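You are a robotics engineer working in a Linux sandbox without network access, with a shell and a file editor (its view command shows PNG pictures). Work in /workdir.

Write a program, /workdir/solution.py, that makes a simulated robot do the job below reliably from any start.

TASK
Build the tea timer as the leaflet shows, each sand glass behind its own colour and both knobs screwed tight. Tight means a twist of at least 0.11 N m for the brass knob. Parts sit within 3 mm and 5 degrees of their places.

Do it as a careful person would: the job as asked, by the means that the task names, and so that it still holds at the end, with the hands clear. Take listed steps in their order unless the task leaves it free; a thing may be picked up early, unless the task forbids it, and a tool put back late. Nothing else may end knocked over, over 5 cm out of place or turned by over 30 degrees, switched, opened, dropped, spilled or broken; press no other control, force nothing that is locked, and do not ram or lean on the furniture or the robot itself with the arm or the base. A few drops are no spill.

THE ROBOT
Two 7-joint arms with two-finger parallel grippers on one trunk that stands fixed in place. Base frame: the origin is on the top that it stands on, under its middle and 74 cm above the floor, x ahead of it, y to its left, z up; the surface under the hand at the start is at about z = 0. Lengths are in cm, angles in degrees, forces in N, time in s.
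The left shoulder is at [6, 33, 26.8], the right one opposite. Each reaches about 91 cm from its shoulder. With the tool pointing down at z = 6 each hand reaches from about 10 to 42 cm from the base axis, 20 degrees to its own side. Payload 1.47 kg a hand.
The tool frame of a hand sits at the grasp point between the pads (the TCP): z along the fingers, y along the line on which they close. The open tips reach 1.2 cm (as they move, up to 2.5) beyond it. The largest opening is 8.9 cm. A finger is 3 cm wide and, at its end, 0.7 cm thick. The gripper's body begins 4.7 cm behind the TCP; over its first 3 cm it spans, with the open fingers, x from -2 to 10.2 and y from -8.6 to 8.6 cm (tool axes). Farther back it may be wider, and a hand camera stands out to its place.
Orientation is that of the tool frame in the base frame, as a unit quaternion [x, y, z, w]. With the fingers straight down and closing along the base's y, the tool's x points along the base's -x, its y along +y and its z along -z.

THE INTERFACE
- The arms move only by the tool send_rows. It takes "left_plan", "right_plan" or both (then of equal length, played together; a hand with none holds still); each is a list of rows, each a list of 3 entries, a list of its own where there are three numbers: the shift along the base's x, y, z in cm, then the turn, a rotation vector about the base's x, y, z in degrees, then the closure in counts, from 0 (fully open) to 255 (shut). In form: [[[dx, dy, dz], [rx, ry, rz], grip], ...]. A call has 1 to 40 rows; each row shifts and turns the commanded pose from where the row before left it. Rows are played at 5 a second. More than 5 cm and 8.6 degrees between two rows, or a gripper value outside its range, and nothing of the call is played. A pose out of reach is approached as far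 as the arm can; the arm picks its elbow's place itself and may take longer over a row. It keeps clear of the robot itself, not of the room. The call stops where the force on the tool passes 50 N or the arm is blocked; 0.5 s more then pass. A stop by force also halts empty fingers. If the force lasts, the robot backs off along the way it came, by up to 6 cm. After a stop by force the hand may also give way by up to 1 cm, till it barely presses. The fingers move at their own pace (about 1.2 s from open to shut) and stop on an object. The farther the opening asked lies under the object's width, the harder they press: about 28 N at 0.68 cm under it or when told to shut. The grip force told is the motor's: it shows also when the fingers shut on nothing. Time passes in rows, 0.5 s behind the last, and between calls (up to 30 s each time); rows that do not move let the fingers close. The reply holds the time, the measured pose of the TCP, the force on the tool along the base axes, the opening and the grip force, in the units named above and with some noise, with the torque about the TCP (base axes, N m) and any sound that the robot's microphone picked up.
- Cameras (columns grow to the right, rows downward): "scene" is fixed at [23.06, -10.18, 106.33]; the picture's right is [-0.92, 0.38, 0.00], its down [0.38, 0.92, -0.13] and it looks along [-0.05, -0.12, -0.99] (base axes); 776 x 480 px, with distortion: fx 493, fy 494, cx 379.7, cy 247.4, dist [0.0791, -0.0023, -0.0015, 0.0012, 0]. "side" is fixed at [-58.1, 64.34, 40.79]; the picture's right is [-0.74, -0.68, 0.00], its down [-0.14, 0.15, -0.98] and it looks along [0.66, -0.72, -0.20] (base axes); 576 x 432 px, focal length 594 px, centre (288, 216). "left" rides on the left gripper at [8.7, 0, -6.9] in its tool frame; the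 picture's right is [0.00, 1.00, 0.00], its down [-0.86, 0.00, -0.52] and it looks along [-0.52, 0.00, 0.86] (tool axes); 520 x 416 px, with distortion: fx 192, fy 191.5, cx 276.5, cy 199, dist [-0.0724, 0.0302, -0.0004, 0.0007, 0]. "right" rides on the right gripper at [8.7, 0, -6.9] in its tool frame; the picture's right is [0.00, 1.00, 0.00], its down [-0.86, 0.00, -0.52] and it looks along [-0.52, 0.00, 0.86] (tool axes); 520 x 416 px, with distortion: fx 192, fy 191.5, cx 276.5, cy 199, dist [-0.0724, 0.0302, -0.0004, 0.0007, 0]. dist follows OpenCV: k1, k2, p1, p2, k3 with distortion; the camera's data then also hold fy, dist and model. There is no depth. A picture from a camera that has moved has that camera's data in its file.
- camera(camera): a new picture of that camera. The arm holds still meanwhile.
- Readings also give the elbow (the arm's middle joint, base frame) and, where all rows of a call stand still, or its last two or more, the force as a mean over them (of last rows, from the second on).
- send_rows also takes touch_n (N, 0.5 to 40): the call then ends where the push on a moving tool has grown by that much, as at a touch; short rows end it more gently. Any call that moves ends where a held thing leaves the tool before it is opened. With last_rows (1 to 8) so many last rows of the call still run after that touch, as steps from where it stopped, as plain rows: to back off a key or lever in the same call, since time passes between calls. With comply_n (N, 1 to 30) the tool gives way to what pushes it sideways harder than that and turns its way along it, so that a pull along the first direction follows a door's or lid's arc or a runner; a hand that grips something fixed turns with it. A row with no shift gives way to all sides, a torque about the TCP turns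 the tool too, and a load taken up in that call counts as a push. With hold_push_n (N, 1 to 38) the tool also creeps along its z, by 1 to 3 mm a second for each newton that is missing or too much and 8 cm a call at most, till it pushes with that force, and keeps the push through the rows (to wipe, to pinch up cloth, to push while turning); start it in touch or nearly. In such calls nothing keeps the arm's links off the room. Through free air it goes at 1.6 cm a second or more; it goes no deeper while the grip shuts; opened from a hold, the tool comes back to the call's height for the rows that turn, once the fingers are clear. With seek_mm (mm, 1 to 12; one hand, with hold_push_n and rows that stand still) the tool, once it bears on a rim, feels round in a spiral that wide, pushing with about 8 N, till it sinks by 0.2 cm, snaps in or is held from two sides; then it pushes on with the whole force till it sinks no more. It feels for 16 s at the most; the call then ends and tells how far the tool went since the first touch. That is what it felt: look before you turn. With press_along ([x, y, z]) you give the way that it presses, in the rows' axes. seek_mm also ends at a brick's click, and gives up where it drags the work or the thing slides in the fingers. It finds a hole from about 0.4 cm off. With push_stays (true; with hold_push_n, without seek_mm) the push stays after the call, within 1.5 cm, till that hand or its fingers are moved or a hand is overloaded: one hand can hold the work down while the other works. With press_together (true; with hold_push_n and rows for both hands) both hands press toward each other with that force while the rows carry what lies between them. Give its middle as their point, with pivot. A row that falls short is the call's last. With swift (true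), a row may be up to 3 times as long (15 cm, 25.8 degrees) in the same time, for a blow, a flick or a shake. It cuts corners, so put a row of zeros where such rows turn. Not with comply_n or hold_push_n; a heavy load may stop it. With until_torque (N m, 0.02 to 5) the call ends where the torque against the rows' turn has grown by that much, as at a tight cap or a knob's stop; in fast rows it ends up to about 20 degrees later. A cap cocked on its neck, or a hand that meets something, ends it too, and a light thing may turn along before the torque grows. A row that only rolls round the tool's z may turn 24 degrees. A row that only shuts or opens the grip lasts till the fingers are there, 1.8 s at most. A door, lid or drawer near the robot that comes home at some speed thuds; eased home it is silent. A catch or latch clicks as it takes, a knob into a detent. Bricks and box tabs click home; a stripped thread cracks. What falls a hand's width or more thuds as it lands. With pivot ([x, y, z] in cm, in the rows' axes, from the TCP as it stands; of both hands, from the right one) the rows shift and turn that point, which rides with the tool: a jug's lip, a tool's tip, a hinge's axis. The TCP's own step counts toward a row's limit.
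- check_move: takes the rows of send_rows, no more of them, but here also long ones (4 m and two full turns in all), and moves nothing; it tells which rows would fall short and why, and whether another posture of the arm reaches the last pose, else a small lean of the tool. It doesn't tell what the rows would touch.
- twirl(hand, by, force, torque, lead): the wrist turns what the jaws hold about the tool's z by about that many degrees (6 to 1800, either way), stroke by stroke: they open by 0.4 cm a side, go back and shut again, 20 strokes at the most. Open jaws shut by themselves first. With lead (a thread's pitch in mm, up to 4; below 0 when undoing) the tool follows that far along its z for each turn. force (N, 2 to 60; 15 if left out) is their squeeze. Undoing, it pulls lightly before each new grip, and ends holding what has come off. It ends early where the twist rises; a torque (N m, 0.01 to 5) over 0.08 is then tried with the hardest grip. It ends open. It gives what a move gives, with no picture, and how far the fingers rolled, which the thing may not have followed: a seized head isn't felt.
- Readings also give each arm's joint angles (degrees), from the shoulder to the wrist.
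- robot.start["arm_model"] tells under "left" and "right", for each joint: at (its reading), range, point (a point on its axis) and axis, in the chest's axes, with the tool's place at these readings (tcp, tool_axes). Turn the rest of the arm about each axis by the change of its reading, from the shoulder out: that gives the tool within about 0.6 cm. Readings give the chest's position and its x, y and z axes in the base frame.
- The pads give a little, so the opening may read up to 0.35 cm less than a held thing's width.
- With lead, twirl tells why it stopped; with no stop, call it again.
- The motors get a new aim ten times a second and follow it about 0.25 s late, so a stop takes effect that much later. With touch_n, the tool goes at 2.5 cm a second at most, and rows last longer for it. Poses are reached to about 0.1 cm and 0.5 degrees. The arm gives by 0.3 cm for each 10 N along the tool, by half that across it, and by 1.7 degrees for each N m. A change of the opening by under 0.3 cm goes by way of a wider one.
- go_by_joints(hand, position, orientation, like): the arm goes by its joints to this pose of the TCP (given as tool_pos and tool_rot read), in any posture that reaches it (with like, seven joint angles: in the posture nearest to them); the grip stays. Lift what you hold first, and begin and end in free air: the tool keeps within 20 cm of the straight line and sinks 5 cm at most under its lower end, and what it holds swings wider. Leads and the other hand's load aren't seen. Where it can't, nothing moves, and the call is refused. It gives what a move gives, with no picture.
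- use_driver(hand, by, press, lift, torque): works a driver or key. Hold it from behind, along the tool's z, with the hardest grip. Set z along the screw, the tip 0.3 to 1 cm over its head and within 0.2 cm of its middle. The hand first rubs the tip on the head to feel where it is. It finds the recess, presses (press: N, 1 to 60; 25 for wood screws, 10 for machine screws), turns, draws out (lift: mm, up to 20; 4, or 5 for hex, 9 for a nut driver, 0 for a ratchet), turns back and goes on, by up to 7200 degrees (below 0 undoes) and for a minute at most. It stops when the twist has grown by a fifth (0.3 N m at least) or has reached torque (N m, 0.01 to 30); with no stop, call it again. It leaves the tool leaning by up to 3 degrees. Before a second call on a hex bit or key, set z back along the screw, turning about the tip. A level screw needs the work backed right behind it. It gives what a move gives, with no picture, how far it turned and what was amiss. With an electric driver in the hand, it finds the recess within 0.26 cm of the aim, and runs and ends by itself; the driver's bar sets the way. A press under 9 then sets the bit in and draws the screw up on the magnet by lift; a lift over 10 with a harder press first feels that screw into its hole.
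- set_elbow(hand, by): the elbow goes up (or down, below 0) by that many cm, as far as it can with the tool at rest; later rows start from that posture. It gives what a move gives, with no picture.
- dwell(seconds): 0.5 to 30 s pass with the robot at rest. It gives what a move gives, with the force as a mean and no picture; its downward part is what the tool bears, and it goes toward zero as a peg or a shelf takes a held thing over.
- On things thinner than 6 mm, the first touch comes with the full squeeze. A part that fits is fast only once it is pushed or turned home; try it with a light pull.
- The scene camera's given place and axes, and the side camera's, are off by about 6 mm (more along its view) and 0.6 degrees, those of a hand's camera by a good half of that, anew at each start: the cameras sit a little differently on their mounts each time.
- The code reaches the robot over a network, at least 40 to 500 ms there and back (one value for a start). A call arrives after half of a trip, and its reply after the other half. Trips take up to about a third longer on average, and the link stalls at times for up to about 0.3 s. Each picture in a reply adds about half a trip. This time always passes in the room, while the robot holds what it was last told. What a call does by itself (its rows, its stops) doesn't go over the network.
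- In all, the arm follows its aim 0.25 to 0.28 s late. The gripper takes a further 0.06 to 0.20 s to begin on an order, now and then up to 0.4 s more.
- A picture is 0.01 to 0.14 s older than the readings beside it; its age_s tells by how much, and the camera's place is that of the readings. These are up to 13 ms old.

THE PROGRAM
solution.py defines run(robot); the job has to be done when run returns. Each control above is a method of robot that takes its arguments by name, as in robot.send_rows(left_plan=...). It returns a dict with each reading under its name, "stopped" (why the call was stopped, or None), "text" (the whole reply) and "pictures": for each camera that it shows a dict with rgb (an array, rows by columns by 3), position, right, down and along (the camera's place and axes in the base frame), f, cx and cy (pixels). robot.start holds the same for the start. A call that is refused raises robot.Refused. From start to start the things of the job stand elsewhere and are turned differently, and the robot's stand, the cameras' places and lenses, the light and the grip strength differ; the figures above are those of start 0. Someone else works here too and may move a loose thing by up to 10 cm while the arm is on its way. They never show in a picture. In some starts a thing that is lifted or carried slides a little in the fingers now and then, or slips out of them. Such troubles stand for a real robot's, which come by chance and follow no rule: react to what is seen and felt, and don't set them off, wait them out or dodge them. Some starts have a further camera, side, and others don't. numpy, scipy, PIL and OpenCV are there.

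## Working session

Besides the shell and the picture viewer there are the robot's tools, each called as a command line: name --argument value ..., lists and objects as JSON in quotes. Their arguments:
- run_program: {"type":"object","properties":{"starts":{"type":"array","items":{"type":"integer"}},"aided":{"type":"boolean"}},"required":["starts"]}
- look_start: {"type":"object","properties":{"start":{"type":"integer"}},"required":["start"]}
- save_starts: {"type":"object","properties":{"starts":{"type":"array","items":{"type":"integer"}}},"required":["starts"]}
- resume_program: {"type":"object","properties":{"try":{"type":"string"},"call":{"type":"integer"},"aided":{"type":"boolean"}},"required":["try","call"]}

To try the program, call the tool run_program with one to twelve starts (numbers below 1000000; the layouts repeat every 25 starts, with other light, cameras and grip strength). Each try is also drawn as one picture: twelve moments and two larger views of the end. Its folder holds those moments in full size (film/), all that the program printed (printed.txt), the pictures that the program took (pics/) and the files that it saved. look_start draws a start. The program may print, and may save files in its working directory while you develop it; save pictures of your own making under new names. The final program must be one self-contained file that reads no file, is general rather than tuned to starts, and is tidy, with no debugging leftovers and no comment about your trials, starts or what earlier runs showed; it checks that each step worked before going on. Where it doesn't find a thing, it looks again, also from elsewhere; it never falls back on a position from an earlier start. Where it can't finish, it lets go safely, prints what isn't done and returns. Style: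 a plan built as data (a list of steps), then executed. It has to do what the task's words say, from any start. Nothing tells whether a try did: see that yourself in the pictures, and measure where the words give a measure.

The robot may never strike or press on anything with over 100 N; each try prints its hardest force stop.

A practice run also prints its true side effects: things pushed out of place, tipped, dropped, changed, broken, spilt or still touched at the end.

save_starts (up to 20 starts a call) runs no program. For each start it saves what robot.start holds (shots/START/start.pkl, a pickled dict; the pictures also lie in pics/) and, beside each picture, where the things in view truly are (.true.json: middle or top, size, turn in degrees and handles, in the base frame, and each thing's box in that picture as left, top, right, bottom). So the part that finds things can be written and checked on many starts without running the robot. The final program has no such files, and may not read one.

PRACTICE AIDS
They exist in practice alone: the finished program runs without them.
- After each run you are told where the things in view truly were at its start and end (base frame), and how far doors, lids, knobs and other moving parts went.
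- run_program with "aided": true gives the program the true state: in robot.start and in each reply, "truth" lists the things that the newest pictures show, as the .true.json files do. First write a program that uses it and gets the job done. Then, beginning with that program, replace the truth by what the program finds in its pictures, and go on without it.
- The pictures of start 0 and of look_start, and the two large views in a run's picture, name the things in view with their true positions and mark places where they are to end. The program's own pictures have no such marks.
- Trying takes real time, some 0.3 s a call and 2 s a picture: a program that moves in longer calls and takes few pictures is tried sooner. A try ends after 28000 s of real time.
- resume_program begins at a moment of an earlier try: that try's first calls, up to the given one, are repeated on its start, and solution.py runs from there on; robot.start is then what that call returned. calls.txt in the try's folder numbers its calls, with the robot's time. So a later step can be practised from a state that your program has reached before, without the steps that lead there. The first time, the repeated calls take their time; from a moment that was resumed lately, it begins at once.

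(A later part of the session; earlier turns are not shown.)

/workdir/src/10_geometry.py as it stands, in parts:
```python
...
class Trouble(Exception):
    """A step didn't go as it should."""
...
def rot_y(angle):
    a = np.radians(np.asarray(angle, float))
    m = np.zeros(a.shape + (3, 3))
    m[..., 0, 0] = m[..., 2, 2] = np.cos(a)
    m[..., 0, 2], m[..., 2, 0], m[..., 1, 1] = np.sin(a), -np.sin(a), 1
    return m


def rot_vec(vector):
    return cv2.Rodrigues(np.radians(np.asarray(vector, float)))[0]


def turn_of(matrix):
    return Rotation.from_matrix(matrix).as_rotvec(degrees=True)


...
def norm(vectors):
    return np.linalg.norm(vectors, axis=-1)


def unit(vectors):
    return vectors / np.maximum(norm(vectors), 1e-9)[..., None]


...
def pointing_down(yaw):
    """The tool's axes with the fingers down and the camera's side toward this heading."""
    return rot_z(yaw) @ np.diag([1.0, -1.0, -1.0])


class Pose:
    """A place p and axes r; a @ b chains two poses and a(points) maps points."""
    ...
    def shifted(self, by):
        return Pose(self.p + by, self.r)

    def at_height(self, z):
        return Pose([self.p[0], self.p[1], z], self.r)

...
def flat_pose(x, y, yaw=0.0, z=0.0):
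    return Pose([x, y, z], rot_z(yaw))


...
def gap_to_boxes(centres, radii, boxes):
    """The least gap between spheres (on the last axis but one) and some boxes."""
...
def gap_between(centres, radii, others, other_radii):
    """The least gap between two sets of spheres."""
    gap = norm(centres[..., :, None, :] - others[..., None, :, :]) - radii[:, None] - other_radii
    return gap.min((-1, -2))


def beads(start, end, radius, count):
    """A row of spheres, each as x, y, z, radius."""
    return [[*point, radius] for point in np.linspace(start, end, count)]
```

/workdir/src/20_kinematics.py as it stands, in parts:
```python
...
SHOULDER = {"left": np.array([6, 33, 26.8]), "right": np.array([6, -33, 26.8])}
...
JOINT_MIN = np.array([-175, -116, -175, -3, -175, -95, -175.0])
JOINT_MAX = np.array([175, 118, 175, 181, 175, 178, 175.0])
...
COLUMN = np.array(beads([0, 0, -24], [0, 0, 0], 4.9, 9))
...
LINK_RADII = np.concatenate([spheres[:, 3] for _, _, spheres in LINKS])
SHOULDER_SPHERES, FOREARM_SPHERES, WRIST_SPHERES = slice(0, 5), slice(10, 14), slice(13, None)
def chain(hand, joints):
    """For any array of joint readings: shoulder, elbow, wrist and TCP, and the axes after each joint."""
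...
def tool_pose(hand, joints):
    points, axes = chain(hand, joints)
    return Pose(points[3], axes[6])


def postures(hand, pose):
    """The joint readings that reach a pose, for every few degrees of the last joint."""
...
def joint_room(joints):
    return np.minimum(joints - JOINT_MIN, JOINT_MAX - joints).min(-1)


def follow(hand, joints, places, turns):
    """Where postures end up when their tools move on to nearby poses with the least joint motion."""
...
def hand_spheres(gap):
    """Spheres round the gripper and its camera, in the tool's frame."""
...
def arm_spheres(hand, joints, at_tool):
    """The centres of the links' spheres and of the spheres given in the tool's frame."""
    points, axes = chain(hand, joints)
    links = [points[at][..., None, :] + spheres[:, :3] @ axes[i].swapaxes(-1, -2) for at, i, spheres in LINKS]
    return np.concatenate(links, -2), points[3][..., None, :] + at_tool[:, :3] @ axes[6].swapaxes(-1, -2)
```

```bash
cd /workdir; sed -i 's/^COLUMN = .*/COLUMN = np.array(beads([0, 0, -26], [0, 0, -18], 5.8, 4) + beads([0, 0, -15], [0, 0, 0], 4.9, 6))/' src/20_kinematics.py
cat > src/30_motion.py <<'E'
# ---------------------------------------------------------------------------- moving an arm

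SELF_GAP, ARM_GAP, LINK_GAP, TRAVEL_GAP = 2.3, 4.0, 2.0, 2.5
MAST = [
    box(Pose(), [0, 0, 2], [0, 0, 1], 5.0),
    box(Pose(), [-1, 0, 9.5], [7.5, 2, 2], 1.5),
    box(Pose([0, 0, 10], rot_y(-10)), [0, 0, 38], [0, 0, 38], 3.5),
]

# A way to act at a spot: the tool's pose there, how far above it the hand starts, and what it costs.
Option = namedtuple("Option", "pose rise cost note", defaults=(0.0, None))
Stance = namedtuple("Stance", "cost arm option joints")


class Arm:
    """One arm: its readings, the pose it was last told, and moves that keep clear of the room."""

    def __init__(self, cell, hand):
        self.cell, self.hand = cell, hand
        self.aim = self.pose
        self.closure = 0
        self.load = np.zeros((0, 4))
        self.random = np.random.default_rng(0)

    def reading(self, name):
        return np.array(self.cell.readings[f"{self.hand}_{name}"], float)

    @property
    def pose(self):
        return Pose(self.reading("tool_pos"), Rotation.from_quat(self.reading("tool_rot")).as_matrix())

    @property
    def joints(self):
        return self.reading("joint angles")

    @property
    def gap(self):
        return float(self.reading("finger_gap"))

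    @property
    def other(self):
        return self.cell.arms["left" if self.hand == "right" else "right"]

    def spheres(self):
        """Centres and radii of spheres round the whole arm as it stands."""
        hand = hand_spheres(self.gap)
        links, at_tool = arm_spheres(self.hand, self.joints, hand)
        return (np.vstack([COLUMN[:, :3] + SHOULDER[self.hand], links, at_tool]),
                np.concatenate([COLUMN[:, 3], LINK_RADII, hand[:, 3]]))

    # ---- straight moves

    def rows(self, goals, step, turn_step=8.0):
        rows, at = [], self.aim
        for goal in goals:
            shift, turn = goal.p - at.p, turn_of(goal.r @ at.r.T)
            count = max(1, math.ceil(norm(shift) / step), math.ceil(norm(turn) / turn_step))
            rows += [[(shift / count).tolist(), (turn / count).tolist(), self.closure]] * count
            at = goal
        return rows

    def move(self, *goals, step=3.0, turn_step=8.0, **options):
        """Moves the tool straight through the goals; tells whether a touch or twist ended the move."""
        rows = self.rows(goals, step, turn_step)
        line = [self.aim, *goals][-2:]
        for first in range(0, len(rows), 40):
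            reply = self.cell.call("send_rows", **{f"{self.hand}_plan": rows[first:first + 40]}, **options)
            if reply["stopped"] or "out of reach" in reply["text"]:
                self.aim = self.pose
                if "as much as was asked" not in (reply["stopped"] or ""):
                    raise Trouble(f"the {self.hand} arm's move ended early: {reply['stopped'] or 'out of reach'}")
                along = unit(line[1].p - line[0].p)
                on_line = line[0].p + along * (along @ (self.aim.p - line[0].p))
                if norm(on_line - self.aim.p) < 0.2 and norm(turn_of(line[0].r @ line[1].r.T)) < 0.1:
                    self.aim = Pose(on_line, line[1].r)
                return True
        self.aim = goals[-1]
        return False

    def can_move(self, *goals):
        rows = self.rows(goals, step=100, turn_step=90)
        return "fall short" not in self.cell.call("check_move", **{f"{self.hand}_plan": rows})["text"]

    def set_gap(self, gap):
        closure = int(np.clip(round(255 * (1 - gap / 8.89)), 0, 255))
        if closure != self.closure or (closure < 255 and abs(self.gap - gap) > 0.3):
            self.closure = closure
            self.cell.call("send_rows", **{f"{self.hand}_plan": [[[0, 0, 0], [0, 0, 0], closure]]})

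    # ---- clearance

    def own_gap(self, links, at_tool, radii):
        """The gap between the wrist and hand on one side and the columns, shoulder and forearm on the other."""
        far = np.concatenate([links[..., WRIST_SPHERES, :], at_tool], -2)
        far_radii = np.concatenate([LINK_RADII[WRIST_SPHERES], radii])
        gaps = [gap_between(far, far_radii, COLUMN[:, :3] + at, COLUMN[:, 3]) for at in SHOULDER.values()]
        gaps.append(gap_between(far, far_radii, links[..., SHOULDER_SPHERES, :], LINK_RADII[SHOULDER_SPHERES]))
        gaps.append(gap_between(at_tool, radii, links[..., FOREARM_SPHERES, :], LINK_RADII[FOREARM_SPHERES]))
        gaps.append(gap_to_boxes(far, far_radii, MAST))
        return np.min(gaps, 0)

    def wall_gap(self, centres, radii):
        low, high = self.cell.side_limits()
        return np.minimum(centres[..., 1] - radii - low, high - centres[..., 1] - radii).min(-1)

    def travel_gaps(self, joints, boxes):
        """How much more room than needed these postures leave: to itself, the room, the other arm, the walls."""
        hand = np.vstack([hand_spheres(self.gap), self.load])
        hand = hand[(hand[:, 3] > 0.7) | (np.arange(len(hand)) % 4 == 0)]
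        links, at_tool = arm_spheres(self.hand, joints, hand)
        whole, radii = np.concatenate([links, at_tool], -2), np.concatenate([LINK_RADII, hand[:, 3]])
        return np.stack([self.own_gap(links, at_tool, hand[:, 3]) - SELF_GAP - 0.7,
                         gap_to_boxes(whole, radii, boxes + MAST) - TRAVEL_GAP,
                         gap_between(whole, radii, *self.other.spheres()) - ARM_GAP,
                         self.wall_gap(whole, radii)], -1)

    # ---- choosing a posture

    def stances(self, options, gap, boxes, roll=0):
        """The ways in which this arm can carry out the options, each with its best posture at the start."""
        hand = hand_spheres(gap)
        coarse = hand[hand[:, 3] > 0.7]
        found = []
        for option in options:
            heights = np.linspace(0, option.rise, 5)
            swept = option.pose(hand[:, :3]) + np.linspace(0, option.rise, 16)[:, None, None] * Z
            hand_gap = gap_to_boxes(swept, hand[:, 3], boxes).min()
            joints = postures(self.hand, option.pose)
            if hand_gap < 0.05 or not len(joints):
                continue
            cost = self.posture_cost(joints, roll) + np.abs(joints - self.joints).max(1) / 150
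            order = np.argsort(cost)
            upright = np.abs(joints[order, 4]) < 90
            order = np.concatenate([order[upright][:10:2], order[~upright][:10:2]])
            joints, cost = joints[order], cost[order]
            worst = np.zeros(len(joints))
            for height in heights:
                joints, miss = follow(self.hand, joints, option.pose.p + height * Z, option.pose.r)
                links, at_tool = arm_spheres(self.hand, joints, coarse)
                spare = np.min([self.own_gap(links, at_tool, coarse[:, 3]) - SELF_GAP,
                                gap_to_boxes(links, LINK_RADII, boxes + MAST) - LINK_GAP,
                                self.wall_gap(links, LINK_RADII) + 2,
                                (joint_room(joints) - 3) / 3, (joints[:, 3] - 40) / 5], 0)
                worst = np.maximum(worst, np.where((spare < 0) | (miss > 0.1), np.inf, np.maximum(2.5 - spare, 0)))
            cost = cost + 1.5 * worst + option.cost + 6 * max(0.0, 0.8 - hand_gap)
            best = int(np.argmin(cost))
            if np.isfinite(cost[best]):
                found.append(Stance(float(cost[best]), self, option, joints[best]))
        return sorted(found, key=lambda stance: stance.cost)

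    def posture_cost(self, joints, roll):
        points, axes = chain(self.hand, joints)
        return (4 * axes[3][:, 2, 1] ** 2 + (joints[:, 2] / 90) ** 2 + 0.7 * (np.abs(joints[:, 4]) > 90)
                + np.maximum(42 - points[1][:, 2], 0) / 5 + np.maximum(np.abs(joints[:, 6]) + roll - 155, 0) / 8)

    # ---- going by the joints

    def route(self, goal):
        """Postures that lead to the goal by straight joint moves with room to spare, or None."""
        start, boxes = self.joints, self.cell.boxes()
        allowed = np.minimum(self.travel_gaps(np.array([start, goal]), boxes).min(0) - 0.3, 0)

        def clear(a, b):
            steps = np.linspace(a, b, int(np.abs(b - a).max() / 5) + 3)
            return bool((self.travel_gaps(steps, boxes) >= allowed).all())

        if clear(start, goal):
            return [goal]
        ends = []
        for joints in (start, goal):
            pose, raised = tool_pose(self.hand, joints), joints[None]
            outward = (pose.p - SHOULDER[self.hand]) * [1, 1, 0]
            shift = max(38 - pose.p[2], 0) * Z + unit(outward) * np.clip(norm(outward), 28, 50) - outward
            for part in np.linspace(0.2, 1, 5):
                raised, _ = follow(self.hand, raised, pose.p + part * shift, pose.r)
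            ends.append(raised[0] if joint_room(raised[0]) > 2 and clear(joints, raised[0]) else joints)
        for attempt in range(200):
            via = ends[0] + self.random.uniform(0, 1, 7) * (ends[1] - ends[0])
            via = np.clip(via + self.random.normal(0, attempt / 5, 7), JOINT_MIN + 5, JOINT_MAX - 5)
            path = [start, *ends, goal] if attempt == 0 else [start, ends[0], via, ends[1], goal]
            if all(clear(a, b) for a, b in zip(path[1:-2], path[2:-1])):
                for i in range(len(path) - 2, 0, -1):
                    if clear(path[i - 1], path[i + 1]):
                        del path[i]
                return path[1:]
        return None

    def legs(self, a, b):
        """Cuts a joint move into legs along which the tool keeps near the straight line."""
        track = chain(self.hand, np.linspace(a, b, 15))[0][3]
        if (norm(track - np.linspace(track[0], track[-1], 15)).max() < 14
                and track[:, 2].min() > min(track[0, 2], track[-1, 2]) - 3):
            return [b]
        return self.legs(a, (a + b) / 2) + self.legs((a + b) / 2, b)

    def travel(self, joints, pose=None):
        """Goes through free air to a posture; tells whether it got there."""
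        path = self.route(joints)
        if path is None:
            return False
        legs = [leg for a, b in zip([self.joints] + path, path) for leg in self.legs(a, b)]
        for leg in legs:
            goal = pose if pose is not None and leg is legs[-1] else tool_pose(self.hand, leg)
            try:
                reply = self.cell.call("go_by_joints", hand=self.hand, position=goal.p.tolist(),
                                       orientation=Rotation.from_matrix(goal.r).as_quat().tolist(),
                                       like=leg.tolist())
            except self.cell.robot.Refused:
                return False
            self.aim = goal if norm(goal.p - self.pose.p) < 0.2 else self.pose
            if reply["stopped"]:
                raise Trouble(f"the {self.hand} arm was stopped on its way: {reply['stopped']}")
        return True


E
cat > dev/exp6.py <<'E'
import time
np.set_printoptions(precision=1,suppress=True,linewidth=200)
class Cell:
    def __init__(s,robot):
        s.robot=robot;s.readings=robot.start;s.T={};s.held=None;s.n=0;s.rel=None;s.upd(robot.start,'start');s.arms={h:Arm(s,h) for h in SHOULDER}
    def upd(s,r,what):
        seen=set()
        L=sorted(r.get('truth',[]),key=lambda t:min([norm(np.array(t['centre'])-u['centre']) for u in s.T.values() if u['name']==t['name']]+[999]))
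        for t in L:
            ks=[k for k in s.T if s.T[k]['name']==t['name'] and k not in seen]
            cnt=sum(u['name']==t['name'] for u in s.T.values());mx=2 if t['name'] in('spindle','brass knob') else 1
            k=min(ks,key=lambda k:norm(np.array(t['centre'])-s.T[k]['centre'])*(0.001 if s.held and k==s.held[1] else 1)) if ks else None
            if k is None or (cnt<mx and not s.held and norm(np.array(t['centre'])-s.T[k]['centre'])>3): k=t['name']+str(cnt);s.T[k]=t
            seen.add(k)
            if s.held and s.held[1]==k:
                rel=s.arms[s.held[0]].pose.inv()(t['centre'])
                if s.rel is not None and norm(rel-s.rel)>.22: print(s.n,s.readings['time_s'],what,'INHAND',k,s.rel,'->',rel,t['centre'],t['tilt'],'gap',s.arms[s.held[0]].gap);s.rel=rel
                if s.rel is None: s.rel=rel
            elif norm(np.array(t['centre'])-s.T[k]['centre'])>.3: print(s.n,s.readings['time_s'],what,'MOVED',k,s.T[k]['centre'],s.T[k]['yaw'],'->',t['centre'],t['yaw'],t['tilt'],'L',s.readings['left_tool_pos'],'R',s.readings['right_tool_pos'])
            s.T[k]=t
    def call(s,name,**k):
        s.n+=1
        try: r=getattr(s.robot,name)(**k)
        except s.robot.Refused as e: print(s.n,'REFUSED',name,e,k);raise
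        if 'left_tool_pos' in r: s.readings=r
        extra=[l for l in r['text'].split('\n') if not l.startswith(('left_','right_','time_s','chest','left joints allow','right joints allow','taken','every row')) and 'as much as' not in l]
        if extra: print(s.n,name,extra)
        if name=='go_by_joints':
            d=np.array(r[k['hand']+'_joint angles'])-k['like']
            if abs(d).max()>12: print(s.n,'POSTURE',np.array(k['like']),d)
        s.upd(r,name);return r
    def P(s,k): t=s.T[k];return flat_pose(*t['centre'][:2],t['yaw'])
    def side_limits(s):
        y=s.T['timer base0']['centre'][1];return min(y-64,-47),max(y+64,47)
    def boxes(s,skip=()):
        B=[box(Pose(),[0,0,-50],[200,200,50])]
        for k,t in s.T.items():
            if k in skip or (s.held and s.held[1]==k): continue
            P=s.P(k);z0,z1=t['foot_top_z'];n=t['name']
            if 'base' in n: B+=[box(P,[0,0,1.1],[9.8,3.6,1.1])]+[box(P,[x,.6,6.2],[0,0,6.2],.3) for x in(-8,8)]
            elif 'leaflet' in n: B+=[box(P@Pose([0,-9.65,0],rot_vec([-27,0,0])),[0,3,14.85],[21,3,14.85],.3)]
            elif 'board' in n: B+=[box(P,[0,0,.45],[t['size'][0]/2,t['size'][1]/2,.45])]
            elif 'bar' in n: B+=[box(P,[0,0,(z0+z1)/2],[9.8,1.7,.4])]
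            else: r=t['size'][0]/2;B+=[box(P,[0,0,(z0+z1)/2],[0,0,max(0,(z1-z0)/2-r*.7)],r)]
        return B
def park(a):
    lo,hi=a.cell.side_limits();sg=1 if a.hand=='left' else -1;y=np.clip(sg*62,lo+12,hi-12);p=[6+math.sqrt(31**2-(y-sg*33)**2),y,36]
    st=a.stances([Option(Pose(p,pointing_down(w)),0) for w in range(0,360,30)],a.gap,a.cell.boxes())
    if not any(a.travel(x.joints,x.option.pose) for x in st[:4]): print('NO PARK',a.hand,len(st))
def run(robot):
    c=Cell(robot)
    for a in c.arms.values(): park(a)
    for n in ('scene','left','right'): c.call('camera',camera=n)
    cur=None
    for k,x,dz,gap,ze in (('green sand glass0',-4,-.5,3.6,11.2),('red sand glass0',0,-.5,3.6,11.2),('yellow sand glass0',4,-.5,3.6,11.2),('spindle0',-8,-.2,3.2,10.5),('spindle1',8,-.2,3.2,10.5),('top bar0',0,1.5,4.6,13),('brass knob0',-8,.9,3.4,15),('brass knob1',8,.9,3.4,15)):
      try:
        if k not in c.T: print('unseen',k);continue
        t0=time.time();t=c.T[k];P=c.P(k);z=t['foot_top_z'][1]+dz
        if 'bar' in k: O=[Option(Pose(P([d,0,z]),pointing_down(P.yaw+w)),22,abs(d),d*(1 if w==0 else -1)) for w in(0,180) for d in (0,1.3,-1.3,2.6,-2.6)]
        else: O=[Option(Pose(P([0,0,z]),pointing_down(w)),26-z) for w in range(0,360,15)]
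        B=c.P('timer base0');O2=[Option(Pose(B([x,.6,ze]),pointing_down(B.yaw+w)),26-ze) for w in ((0,180) if 'bar' in k else range(0,360,15))]
        S={h:(a.stances(O,gap,c.boxes([k])),a.stances(O2,gap-.6,c.boxes([k]))) for h,a in c.arms.items()}
        cost={h:(v[0][0].cost if v[0] else 99,v[1][0].cost if v[1] else 99) for h,v in S.items()}
        h=min(cost,key=lambda h:sum(cost[h])+(1.5 if h=='left' else 0)+(1 if cur and h!=cur else 0));a=c.arms[h]
        if max(cost[h])>5: print(k,{h:np.round(v,1) for h,v in cost.items()},round(time.time()-t0,1))
        if sum(cost[h])>90: continue
        if cur and cur!=h: park(c.arms[cur])
        cur=h;a.set_gap(gap)
        def take(L):
            for st in L[:4]:
                if a.travel(st.joints,st.option.pose.shifted(st.option.rise*Z)) and a.can_move(st.option.pose): return st
                print('  stance failed',k,st.joints)
            raise Trouble('no stance')
        st=take(S[h][0]);a.move(st.option.pose.shifted(5*Z))
        g=st.option.pose
        if norm(c.P(k).p-P.p)>.3: print('target moved',k);a.move(g.at_height(26));continue
        a.move(g,step=1.5);a.set_gap(0);c.held=(h,k);c.rel=None;c.upd(c.readings,'');a.move(g.shifted(3*Z),step=1);a.move(g.at_height(26))
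        a.load=np.array(beads([-8.5,0,2],[8.5,0,2],1.8,7) if 'bar' in k else beads([0,0,0],[0,0,z-1.9],1.1,5))
        take(a.stances(O2,gap-.6,c.boxes([k])));a.move(a.aim.shifted(-2*Z));a.move(a.aim.shifted(2*Z))
        if a.gap>.5:
            take([st]);a.move(g.shifted(3.5*Z));a.move(g,step=.5,touch_n=12)
            if a.pose.p[2]>g.p[2]+.4: print('not back',k,a.pose.p[2]-g.p[2])
        c.held=None;a.load=np.zeros((0,4));a.set_gap(gap);a.move(a.aim.at_height(26))
      except Trouble as e:
        print('TROUBLE',k,e);c.call('dwell',seconds=2);c.held=None;a.load=np.zeros((0,4));a.set_gap(gap);a.move(a.aim.at_height(26))
    print('end')
E
cat src/10* src/20* src/30* dev/exp6.py > solution.py
```

```text
(no output)
```

run_program --starts '[2,4,7,10]' --aided true

```text
start 2: the program ran to its end; ended at 140 s after 104 calls; force stops 0; side effects: none; picture: runs/009_start2/film.png
truly, at the start (base frame, cm): timer base middle [20.3, 21.7, 6.3], turned 82.0 degrees; green sand glass middle [11.4, 44.2, 6.0], turned 176.0 degrees; red sand glass middle [19.8, 49.1, 6.0], turned 176.0 degrees; yellow sand glass middle [12.2, 55.1, 6.0], turned 176.0 degrees; top bar middle [10.0, -1.5, 2.5], turned -90.0 degrees; spindle middle [22.0, 4.5, 5.2], turned 180.0 degrees; spindle middle [22.0, -7.5, 5.2], turned 180.0 degrees; brass knob middle [16.5, 2.0, 1.9], turned 180.0 degrees; brass knob middle [14.3, -15.1, 1.0], turned -159.0 degrees; sand glass board middle [15.3, 49.4, 0.9], turned -94.0 degrees; tea timer leaflet middle [38.9, 27.9, 13.3], turned -90.0 degrees
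truly, at the end (base frame, cm): timer base middle [20.3, 21.7, 6.3], turned 82.0 degrees; green sand glass middle [11.4, 44.2, 6.0], turned 176.0 degrees; red sand glass middle [19.7, 49.2, 6.0], turned 176.0 degrees; yellow sand glass middle [12.3, 55.0, 6.0], turned 174.0 degrees; top bar middle [10.0, -1.5, 2.5], turned -90.0 degrees; spindle middle [21.9, 4.5, 5.2], turned 179.0 degrees; spindle middle [29.1, -12.0, 1.3], turned -93.0 degrees; brass knob middle [16.6, 2.2, 1.9], turned 180.0 degrees; brass knob middle [8.4, -17.1, 1.0], turned -161.0 degrees; spindle board middle [16.0, -1.5, 1.5], turned -90.0 degrees; sand glass board middle [15.3, 49.4, 0.9], turned -94.0 degrees
, 'position': [20.819223966435583, 29.7056484105086, 26.0], 'orientation': [-0.43837114678907757, 0.898794046299167, 0.0, 0.0], 'like': [68.90551722499026, 37.84916686860983, 13.551881565496235, 59.27882297096958, -8.31683544825642, 83.71924344169476, -151.40206517704152]}
  stance failed spindle1 [  68.9   37.8   13.6   59.3   -8.3   83.7 -151.4]
78 REFUSED go_by_joints it found no way there; nothing moved {'hand': 'right', 'position': [20.819223966435583, 29.7056484105086, 26.0], 'orientation': [0.9483236552061994, 0.3173046564050919, 0.0, 0.0], 'like': [82.18161934094897, 37.54616265274596, -9.483244581788622, 59.33227808224159, 5.799460717448584, 83.53478092024642, 36.981966128720416]}
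  stance failed spindle1 [82.2 37.5 -9.5 59.3  5.8 83.5 37. ]
TROUBLE spindle1 no stance
79 dwell ['head pan, tilt: [23.7, 65.7]']
80 send_rows ['head pan, tilt: [23.7, 65.7]', 'heard: thud']
80 103.1 send_rows MOVED spindle0 [22.1, -7.6, 21.7] -175.0 -> [29.1, -12.0, 1.3] -93.0 96 L [16.95, 61.98, 35.96] R [22.23, -7.64, 25.98]
81 send_rows ['head pan, tilt: [23.7, 65.7]']
top bar0 {'left': array([99. ,  2.2]), 'right': array([99. ,  0.7])} 0.3
brass knob0 {'left': array([5.9, 0.8]), 'right': array([5.6, 0.3])} 1.0
82 send_rows ['head pan, tilt: [23.7, 65.7]']
83 go_by_joints ['head pan, tilt: [23.7, 65.7]']
85 send_rows ['head pan, tilt: [23.7, 65.7]']
86 send_rows ['head pan, tilt: [23.7, 65.7]']
87 send_rows ['head pan, tilt: [23.7, 65.7]']
88 send_rows ['head pan, tilt: [23.7, 65.7]']
89 send_rows ['head pan, tilt: [23.7, 65.7]']
90 go_by_joints ['head pan, tilt: [23.7, 65.7]']
92 send_rows ['head pan, tilt: [23.7, 65.7]']
93 send_rows ['head pan, tilt: [23.7, 65.7]']
94 go_by_joints ['head pan, tilt: [23.7, 65.7]']
96 send_rows ['head pan, tilt: [23.7, 65.7]']
97 send_rows ['head pan, tilt: [23.7, 65.7]']
98 send_rows ['head pan, tilt: [23.7, 65.7]']
99 send_rows ['head pan, tilt: [23.7, 65.7]']
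brass knob1 {'left': array([3.6, 2.2]), 'right': array([7.6, 0.4])} 0.8
100 go_by_joints ['head pan, tilt: [23.7, 65.7]']
101 go_by_joints ['head pan, tilt: [23.7, 65.7]']
103 send_rows ['head pan, tilt: [23.7, 65.7]']
103 137.7 send_rows MOVED brass knob1 [14.3, -15.1, 1.0] -159.0 -> [12.0, -15.9, 1.0] -160.0 0 L [16.96, 61.99, 35.96] R [14.27, -15.11, 7.83]
target moved brass knob1
104 send_rows ['head pan, tilt: [23.7, 65.7]']
104 139.7 send_rows MOVED brass knob1 [12.0, -15.9, 1.0] -160.0 -> [8.4, -17.1, 1.0] -161.0 0 L [16.97, 62.0, 35.96] R [14.43, -15.28, 25.96]
end

start 4: the program ran to its end; ended at 176 s after 141 calls; force stops 0; side effects: timer leaflet is still touched; picture: runs/009_start4/film.png
truly, at the start (base frame, cm): timer base middle [23.0, -23.9, 6.3], turned 179.0 degrees; green sand glass middle [17.8, -9.6, 6.0], turned -158.0 degrees; red sand glass middle [23.1, -1.5, 6.0], turned -158.0 degrees; yellow sand glass middle [13.6, 0.5, 6.0], turned -158.0 degrees; top bar middle [18.8, -41.9, 2.5], turned -89.0 degrees; spindle middle [30.7, -35.7, 5.2], turned -179.0 degrees; spindle middle [30.8, -47.7, 5.2], turned -179.0 degrees; brass knob middle [25.2, -38.3, 1.9], turned -179.0 degrees; brass knob middle [29.9, -62.0, 1.0], turned -170.0 degrees; tea timer leaflet middle [49.7, -32.5, 13.3], turned -84.0 degrees; sand glass board middle [18.9, -3.2, 0.9], turned -68.0 degrees; spindle board middle [24.8, -41.8, 1.5], turned -89.0 degrees
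truly, at the end (base frame, cm): timer base middle [23.0, -23.9, 6.3], turned 179.0 degrees; green sand glass middle [17.9, -9.6, 6.0], turned -158.0 degrees; red sand glass middle [23.2, -1.6, 6.0], turned -169.0 degrees; yellow sand glass middle [13.7, 0.5, 6.0], turned -158.0 degrees; top bar middle [18.8, -41.9, 2.5], turned -89.0 degrees; spindle middle [30.7, -35.7, 5.2], turned -179.0 degrees; spindle middle [33.6, -24.2, 0.8], turned -1.0 degrees; brass knob middle [25.2, -38.2, 1.9], turned -178.0 degrees; tea timer leaflet middle [50.3, -32.4, 13.3], turned -84.0 degrees; spindle board middle [24.8, -41.8, 1.5], turned -89.0 degrees
8   1.4  75.7  48. ]
123 REFUSED go_by_joints it found no way there; nothing moved {'hand': 'right', 'position': [51.69260527976436, -28.477741230677207, 47.61020108866883], 'orientation': [-0.28659880200296656, 0.7166410647943604, 0.019008972684230362, 0.6355512331026978], 'like': [36.866023034837504, -43.20476062388012, -19.661676655078526, 142.82309170987614, 77.10227908604651, -1.374777912445765, 69.50886570622528]}
  stance failed brass knob0 [ 15.9 -43.5   2.  147.8   1.4  75.7  18. ]
TROUBLE brass knob0 no stance
125 send_rows ['heard: thud']
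125 151.8 send_rows MOVED brass knob0 [25.2, -38.2, 24.3] -179.0 -> [25.2, -38.2, 1.9] -178.0 0 L [36.96, 34.97, 36.02] R [25.15, -38.27, 26.14]
136 REFUSED go_by_joints it found no way there; nothing moved {'hand': 'right', 'position': [14.9907469948865, -24.360289365595566, 26.0], 'orientation': [0.9999619230641713, -0.008726535498373959, 0.0, 0.0], 'like': [86.25448210632257, -45.67557612001327, -18.770519080960803, 147.1092630478477, 166.35412731730668, -77.35583941013132, -103.06176656642535]}
  stance failed brass knob1 [  86.3  -45.7  -18.8  147.1  166.4  -77.4 -103.1]
137 REFUSED go_by_joints it found no way there; nothing moved {'hand': 'right', 'position': [14.9907469948865, -24.360289365595566, 26.0], 'orientation': [0.7880107536067219, -0.6156614753256585, 0.0, 0.0], 'like': [75.47527795781527, -43.292604312611715, -14.425678543212308, 146.67253080763913, 169.85604107245732, -75.91946539240175, -36.63705704570331]}
  stance failed brass knob1 [ 75.5 -43.3 -14.4 146.7 169.9 -75.9 -36.6]
138 REFUSED go_by_joints it found no way there; nothing moved {'hand': 'right', 'position': [14.9907469948865, -24.360289365595566, 26.0], 'orientation': [0.9902680687415703, -0.13917310096006533, 0.0, 0.0], 'like': [75.47527795781528, -43.29260431261172, -14.425678543212316, 146.6725308076391, 169.85604107245732, -75.91946539240176, -96.63705704570334]}
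  stance failed brass knob1 [ 75.5 -43.3 -14.4 146.7 169.9 -75.9 -96.6]
TROUBLE brass knob1 no stance
140 send_rows ['heard: thud']
140 173.5 send_rows MOVED brass knob1 [56.3, -35.3, 44.1] -81.0 -> [58.6, -35.3, 1.3] -96.0 87 L [36.96, 34.97, 36.02] R [54.55, -35.62, 44.67]
141 175.7 send_rows MOVED brass knob1 [58.6, -35.3, 1.3] -96.0 -> [59.1, -35.3, 1.3] -96.0 87 L [36.96, 34.97, 36.02] R [54.38, -35.48, 26.03]
141 175.7 send_rows MOVED tea timer leaflet0 [49.7, -32.5, 13.3] -84.0 -> [50.3, -32.4, 13.3] -84.0 0 L [36.96, 34.97, 36.02] R [54.38, -35.48, 26.03]
end

start 7: the program ran to its end; ended at 230 s after 138 calls; force stops 0; side effects: none; picture: runs/009_start7/film.png
truly, at the start (base frame, cm): timer base middle [20.8, 7.3, 6.3], turned -166.0 degrees; green sand glass middle [20.1, 23.1, 6.0], turned 165.0 degrees; red sand glass middle [29.3, 26.4, 6.0], turned 165.0 degrees; yellow sand glass middle [22.9, 33.7, 6.0], turned 165.0 degrees; top bar middle [22.2, -24.4, 2.5], turned -101.0 degrees; spindle middle [35.2, -20.8, 5.2], turned 169.0 degrees; spindle middle [32.9, -32.6, 5.2], turned 169.0 degrees; brass knob middle [30.4, -20.4, 1.9], turned -141.0 degrees; brass knob middle [30.2, -26.8, 1.9], turned -111.0 degrees; tea timer leaflet middle [54.4, 5.9, 13.3], turned -95.0 degrees; spindle board middle [28.1, -25.5, 1.5], turned -101.0 degrees; sand glass board middle [24.9, 27.5, 0.9], turned -105.0 degrees
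truly, at the end (base frame, cm): timer base middle [20.8, 7.3, 6.3], turned -166.0 degrees; green sand glass middle [20.1, 23.1, 6.0], turned 165.0 degrees; red sand glass middle [29.3, 26.3, 6.0], turned 165.0 degrees; yellow sand glass middle [22.9, 33.7, 6.0], turned 176.0 degrees; top bar middle [22.0, -24.5, 2.5], turned -100.0 degrees; spindle middle [35.2, -20.8, 5.2], turned 171.0 degrees; spindle middle [32.9, -32.6, 5.2], turned 170.0 degrees; brass knob middle [30.4, -20.3, 1.9], turned -139.0 degrees; brass knob middle [30.1, -26.8, 1.9], turned -111.0 degrees; spindle board middle [28.1, -25.5, 1.5], turned -101.0 degrees; tea timer leaflet middle [54.4, 5.9, 13.3], turned -95.0 degrees
26643, 142.24320789266017, -83.96429822831955, -0.08962431493093703, -122.03907918927382]}
  stance failed yellow sand glass0 [  72.3  -36.5   -3.6  143.8   -2.2   72.7 -125.9]
46 REFUSED go_by_joints it found no way there; nothing moved {'hand': 'left', 'position': [44.49502496645393, 6.394959294116367, 44.536404374865825], 'orientation': [0.10753236793234026, 0.7918643012734445, -0.15032571365847552, 0.5820566106734408], 'like': [17.3466631711572, -36.317210662601326, 7.696796553364834, 142.21713913849345, -85.54834763910873, 0.03022004687540658, -82.95948810900353]}
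  stance failed yellow sand glass0 [ 78.6 -36.9  -8.6 143.7  -5.4  73.  -47.7]
47 REFUSED go_by_joints it found no way there; nothing moved {'hand': 'left', 'position': [44.49502496645394, 6.3949592941163615, 44.536404374865825], 'orientation': [0.40238030259386737, 0.690436364822193, 0.08386057154408516, 0.5952773494396395], 'like': [17.346663171157207, -36.317210662601326, 7.696796553364826, 142.21713913849345, -85.54834763910873, 0.030220046875413686, -127.95948810900353]}
  stance failed yellow sand glass0 [  78.6  -36.9   -8.6  143.7   -5.4   73.  -137.7]
TROUBLE yellow sand glass0 no stance
49 send_rows ['heard: thud']
49 77.7 send_rows MOVED yellow sand glass0 [23.0, 33.8, 21.1] 165.0 -> [22.9, 33.7, 6.0] 176.0 0 L [23.03, 33.63, 25.86] R [34.75, -44.68, 35.99]
98 REFUSED go_by_joints it found no way there; nothing moved {'hand': 'right', 'position': [40.097317420939405, 4.486493245938421, 50.012064956586634], 'orientation': [0.7166140063670721, 0.3165046128202016, 0.5525237266206523, -0.284616808118029], 'like': [42.23786282994337, -27.519208627915717, 13.604951494152946, 130.28851605392518, 89.8542954157859, -1.7461503696042726, -79.60794412968822]}
  stance failed top bar0 [   5.4  -19.4   57.2  121.6   17.3   70.1 -139. ]
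99 REFUSED go_by_joints it found no way there; nothing moved {'hand': 'right', 'position': [40.097317420939405, 4.486493245938409, 50.01206495658662], 'orientation': [0.7305251813974036, -0.2829200653934292, 0.18943879879999684, -0.5919477489198539], 'like': [42.237862829943346, -27.519208627915727, 13.60495149415296, 130.2885160539252, 89.85429541578591, -1.7461503696042797, 10.39205587031176]}
  stance failed top bar0 [  5.4 -19.4  57.2 121.6  17.3  70.1  41. ]
TROUBLE top bar0 no stance
101 send_rows ['heard: thud']
101 165.8 send_rows MOVED top bar0 [22.1, -24.3, 24.0] -101.0 -> [22.0, -24.5, 2.5] -100.0 0 L [22.45, 59.28, 36.03] R [22.06, -24.35, 26.01]
end

start 10: the program ran to its end; ended at 165 s after 118 calls; force stops 0; side effects: none; picture: runs/009_start10/film.png
truly, at the start (base frame, cm): timer base middle [18.5, -18.0, 6.3], turned -140.0 degrees; green sand glass middle [23.4, -0.4, 6.0], turned -160.0 degrees; red sand glass middle [29.1, 7.5, 6.0], turned -160.0 degrees; yellow sand glass middle [19.7, 9.9, 6.0], turned -160.0 degrees; top bar middle [18.6, -39.6, 2.5], turned -90.0 degrees; spindle middle [30.6, -33.7, 5.2], turned 180.0 degrees; spindle middle [30.5, -45.7, 5.2], turned 180.0 degrees; brass knob middle [25.1, -36.2, 1.9], turned 180.0 degrees; brass knob middle [28.7, -53.5, 1.0], turned 94.0 degrees; sand glass board middle [24.8, 5.9, 0.9], turned -70.0 degrees; tea timer leaflet middle [51.8, -25.8, 13.3], turned -99.0 degrees
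truly, at the end (base frame, cm): timer base middle [18.5, -18.0, 6.3], turned -140.0 degrees; green sand glass middle [23.4, -0.4, 6.0], turned -160.0 degrees; red sand glass middle [29.1, 7.4, 6.0], turned -160.0 degrees; yellow sand glass middle [-10.4, 2.5, 1.1], turned 165.0 degrees; top bar middle [18.6, -39.6, 2.5], turned -90.0 degrees; spindle middle [30.6, -33.7, 5.2], turned 180.0 degrees; spindle middle [30.5, -45.7, 5.2], turned 180.0 degrees; brass knob middle [23.8, -35.3, 1.9], turned -133.0 degrees; brass knob middle [28.7, -53.5, 1.0], turned 94.0 degrees; spindle board middle [24.6, -39.7, 1.5], turned -90.0 degrees; tea timer leaflet middle [51.8, -25.8, 13.3], turned -99.0 degrees
OVED yellow sand glass0 [-7.1, 1.6, 1.1] -15.0 -> [-10.4, 2.5, 1.1] 165.0 90 L [37.0, 34.92, 35.99] R [27.7, 16.77, 26.06]
spindle1 {'left': array([99, 99]), 'right': array([ 0.3, 99. ])} 0.7
top bar0 {'left': array([99. ,  1.8]), 'right': array([5.3, 2.2])} 0.2
92 go_by_joints ['the right upper arm leant on something, up to 11 N']
112 REFUSED go_by_joints it found no way there; nothing moved {'hand': 'right', 'position': [50.14658660927701, -17.552093553029472, 45.64067706419456], 'orientation': [0.06784991982934169, 0.786269580346235, 0.39439092258745573, 0.47077843576561895], 'like': [44.25786046459621, -38.66871829957162, -15.04704761075164, 142.1164183547178, 81.33684278321873, 0.22322074398749692, 133.859746082582]}
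  stance failed brass knob0 [ 40.6 -41.2   4.2 146.5   2.9  74.6 138. ]
113 REFUSED go_by_joints it found no way there; nothing moved {'hand': 'right', 'position': [50.146586609277, -17.552093553029476, 45.64067706419454], 'orientation': [-0.23820718955829553, 0.7523834125241139, 0.18421059350453864, 0.5858694331009368], 'like': [44.25786046459621, -38.66871829957162, -15.047047610751644, 142.11641835471784, 81.33684278321873, 0.22322074398749692, 88.859746082582]}
  stance failed brass knob0 [ 40.6 -41.2   4.2 146.5   2.9  74.6  48. ]
114 REFUSED go_by_joints it found no way there; nothing moved {'hand': 'right', 'position': [50.146586609277, -17.552093553029476, 45.64067706419456], 'orientation': [-0.03535932002162565, 0.7883991267665769, 0.32956793697201114, 0.5182292063569168], 'like': [44.2578604645962, -38.668718299571616, -15.047047610751633, 142.1164183547178, 81.33684278321874, 0.22322074398749692, 118.85974608258202]}
  stance failed brass knob0 [ 40.6 -41.2   4.2 146.5   2.9  74.6 108. ]
115 REFUSED go_by_joints it found no way there; nothing moved {'hand': 'right', 'position': [50.146586609276994, -17.552093553029486, 45.64067706419454], 'orientation': [-0.13796355210356842, 0.7770389455424088, 0.25910595258148006, 0.5568129315471679], 'like': [44.2578604645962, -38.66871829957162, -15.047047610751635, 142.11641835471784, 81.33684278321874, 0.2232207439874898, 103.85974608258199]}
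  stance failed brass knob0 [ 40.6 -41.2   4.2 146.5   2.9  74.6  78. ]
TROUBLE brass knob0 no stance
117 send_rows ['heard: thud']
117 164.6 send_rows MOVED brass knob0 [25.0, -36.2, 24.1] 180.0 -> [23.8, -35.3, 1.9] -133.0 87 L [37.0, 34.92, 35.99] R [25.02, -36.17, 26.04]
brass knob1 {'left': array([99, 99]), 'right': array([ 3.7, 99. ])} 0.7
end
```

```bash
cd /workdir/runs; for s in 2 4 7 10; do echo == $s; grep -v "head pan, tilt: [^']*'\]$" 009_start$s/printed.txt | grep -v "stance failed" | sed -E "s/([0-9]+)\.[0-9]{4,}/\1/g; s/'orientation': \[[^]]*\], //; s/go_by_joints it found no way there; nothing moved//; s/'//g" | awk '/REFUSED/{if(p)next; p=1; print; next} {p=0; print}' | cut -c1-170 | head -14; done; sed -n '88,93p' 009_start10/calls.txt
```

```text
== 2
8 REFUSED  {hand: left, position: [11.4, 44.2, 26.0], like: [-114, -47, 21, 147, -163, -78, 92]}
11 check_move ["left hand would fall short: row 1 (row 1: the arm would meet the robots body; short by 14.2 cm and 0.0 degrees; another posture of the arm reaches the las
TROUBLE green sand glass0 no stance
46 59.3 send_rows MOVED yellow sand glass0 [12.4, 55.0, 6.4] 176.0 -> [12.3, 55.0, 6.0] 174.0 0 L [12.26, 55.01, 10.75] R [36.92, -35.01, 35.98]
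58 POSTURE [  56.7    2.    18.5  109.5   -0.7   68.7 -111.5] [-11.8   0.   12.1   0.   -0.4  -0.1   0.5]
73 97.1 send_rows INHAND spindle1 [ 0.1 -0.   4.3] -> [ 6.  10.4  7.1] [21.9, 4.5, 5.2] 0 gap 1.64
73 97.1 send_rows MOVED spindle0 [22.0, 4.5, 5.2] 179.0 -> [21.9, -7.4, 8.1] -175.0 1 L [16.96, 61.98, 35.95] R [21.95, -7.46, 12.32]
74 98.7 send_rows INHAND spindle1 [ 6.  10.4  7.1] -> [ 6.3 10.4 20.8] [21.9, 4.5, 5.2] 0 gap 1.64
74 98.7 send_rows MOVED spindle0 [21.9, -7.4, 8.1] -175.0 -> [22.2, -7.6, 21.8] -175.0 1 L [16.96, 61.98, 35.96] R [22.23, -7.66, 26.01]
75 REFUSED  {hand: right, position: [20, 29, 26.0], like: [77, 37, -1, 59, 1, 83, -35]}
TROUBLE spindle1 no stance
80 send_rows [head pan, tilt: [23.7, 65.7], heard: thud]
80 103.1 send_rows MOVED spindle0 [22.1, -7.6, 21.7] -175.0 -> [29.1, -12.0, 1.3] -93.0 96 L [16.95, 61.98, 35.96] R [22.23, -7.64, 25.98]
top bar0 {left: array([99. ,  2.2]), right: array([99. ,  0.7])} 0.3
== 4
14 REFUSED  {hand: left, position: [26, -24, 26.0], like: [69, 28, 0, 73, -0, 78, -96]}
18 check_move [left hand would fall short: row 1 (row 1: the arm would meet the other arm; short by 13.2 cm and 0.0 degrees; another posture of the arm reaches the last p
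38 REFUSED  {hand: left, position: [22, -24, 26.0], like: [74, 25, -1, 78, 0, 76, -137]}
TROUBLE red sand glass0 no stance
43 send_rows [heard: thud]
43 49.4 send_rows MOVED red sand glass0 [23.0, -1.4, 21.4] -158.0 -> [23.2, -1.6, 6.0] -169.0 1 L [23.1, -1.44, 26.05] R [16.95, -62.01, 35.99]
52 REFUSED  {hand: left, position: [18, -24, 26.0], like: [80, 22, -3, 81, 1, 75, 90]}
TROUBLE yellow sand glass0 no stance
57 send_rows [heard: thud]
57 66.8 send_rows MOVED yellow sand glass0 [13.7, 0.5, 21.2] -158.0 -> [13.7, 0.5, 6.0] -158.0 0 L [13.66, 0.48, 25.98] R [16.95, -62.01, 35.99]
spindle1 {left: array([99. ,  3.3]), right: array([0.3, 5.6])} 0.8
86 REFUSED  {hand: right, position: [14, -24, 26.0], like: [71, -42, -12, 146, 171, -75, 155]}
TROUBLE spindle1 no stance
91 send_rows [heard: thud]
== 7
8 REFUSED  {hand: right, position: [20.1, 23.1, 26.0], like: [71, 20, 6, 85, -2, 74, -12]}
TROUBLE green sand glass0 no stance
44 REFUSED  {hand: left, position: [44, 6, 44], like: [14, -36, 10, 142, -83, -0, -92]}
TROUBLE yellow sand glass0 no stance
49 send_rows [heard: thud]
49 77.7 send_rows MOVED yellow sand glass0 [23.0, 33.8, 21.1] 165.0 -> [22.9, 33.7, 6.0] 176.0 0 L [23.03, 33.63, 25.86] R [34.75, -44.68, 35.99]
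98 REFUSED  {hand: right, position: [40, 4, 50], like: [42, -27, 13, 130, 89, -1, -79]}
TROUBLE top bar0 no stance
101 send_rows [heard: thud]
101 165.8 send_rows MOVED top bar0 [22.1, -24.3, 24.0] -101.0 -> [22.0, -24.5, 2.5] -100.0 0 L [22.45, 59.28, 36.03] R [22.06, -24.35, 26.01]
end
== 10
58 REFUSED  {hand: right, position: [15, -21, 26.0], like: [99, -41, -25, 143, 163, -75, -90]}
TROUBLE yellow sand glass0 no stance
63 send_rows [heard: thud, thud]
63 83.6 send_rows MOVED yellow sand glass0 [28.4, 21.4, 55.1] 171.0 -> [17.7, -4.6, 1.8] -18.0 92 L [37.0, 34.92, 35.99] R [27.67, 16.83, 55.81]
64 86.2 send_rows MOVED yellow sand glass0 [17.7, -4.6, 1.8] -18.0 -> [-7.1, 1.6, 1.1] -15.0 90 L [37.0, 34.92, 35.99] R [27.7, 16.74, 26.01]
65 88.0 send_rows MOVED yellow sand glass0 [-7.1, 1.6, 1.1] -15.0 -> [-10.4, 2.5, 1.1] 165.0 90 L [37.0, 34.92, 35.99] R [27.7, 16.77, 26.06]
spindle1 {left: array([99, 99]), right: array([ 0.3, 99. ])} 0.7
top bar0 {left: array([99. ,  1.8]), right: array([5.3, 2.2])} 0.2
92 go_by_joints [the right upper arm leant on something, up to 11 N]
112 REFUSED  {hand: right, position: [50, -17, 45], like: [44, -38, -15, 142, 81, 0, 133]}
TROUBLE brass knob0 no stance
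117 send_rows [heard: thud]
117 164.6 send_rows MOVED brass knob0 [25.0, -36.2, 24.1] 180.0 -> [23.8, -35.3, 1.9] -133.0 87 L [37.0, 34.92, 35.99] R [25.02, -36.17, 26.04]
brass knob1 {left: array([99, 99]), right: array([ 3.7, 99. ])} 0.7
88 130.1 s go_by_joints
89 131.6 s go_by_joints
90 131.7 s check_move
91 132.5 s send_rows
92 133.2 s send_rows
93 138.4 s go_by_joints
```

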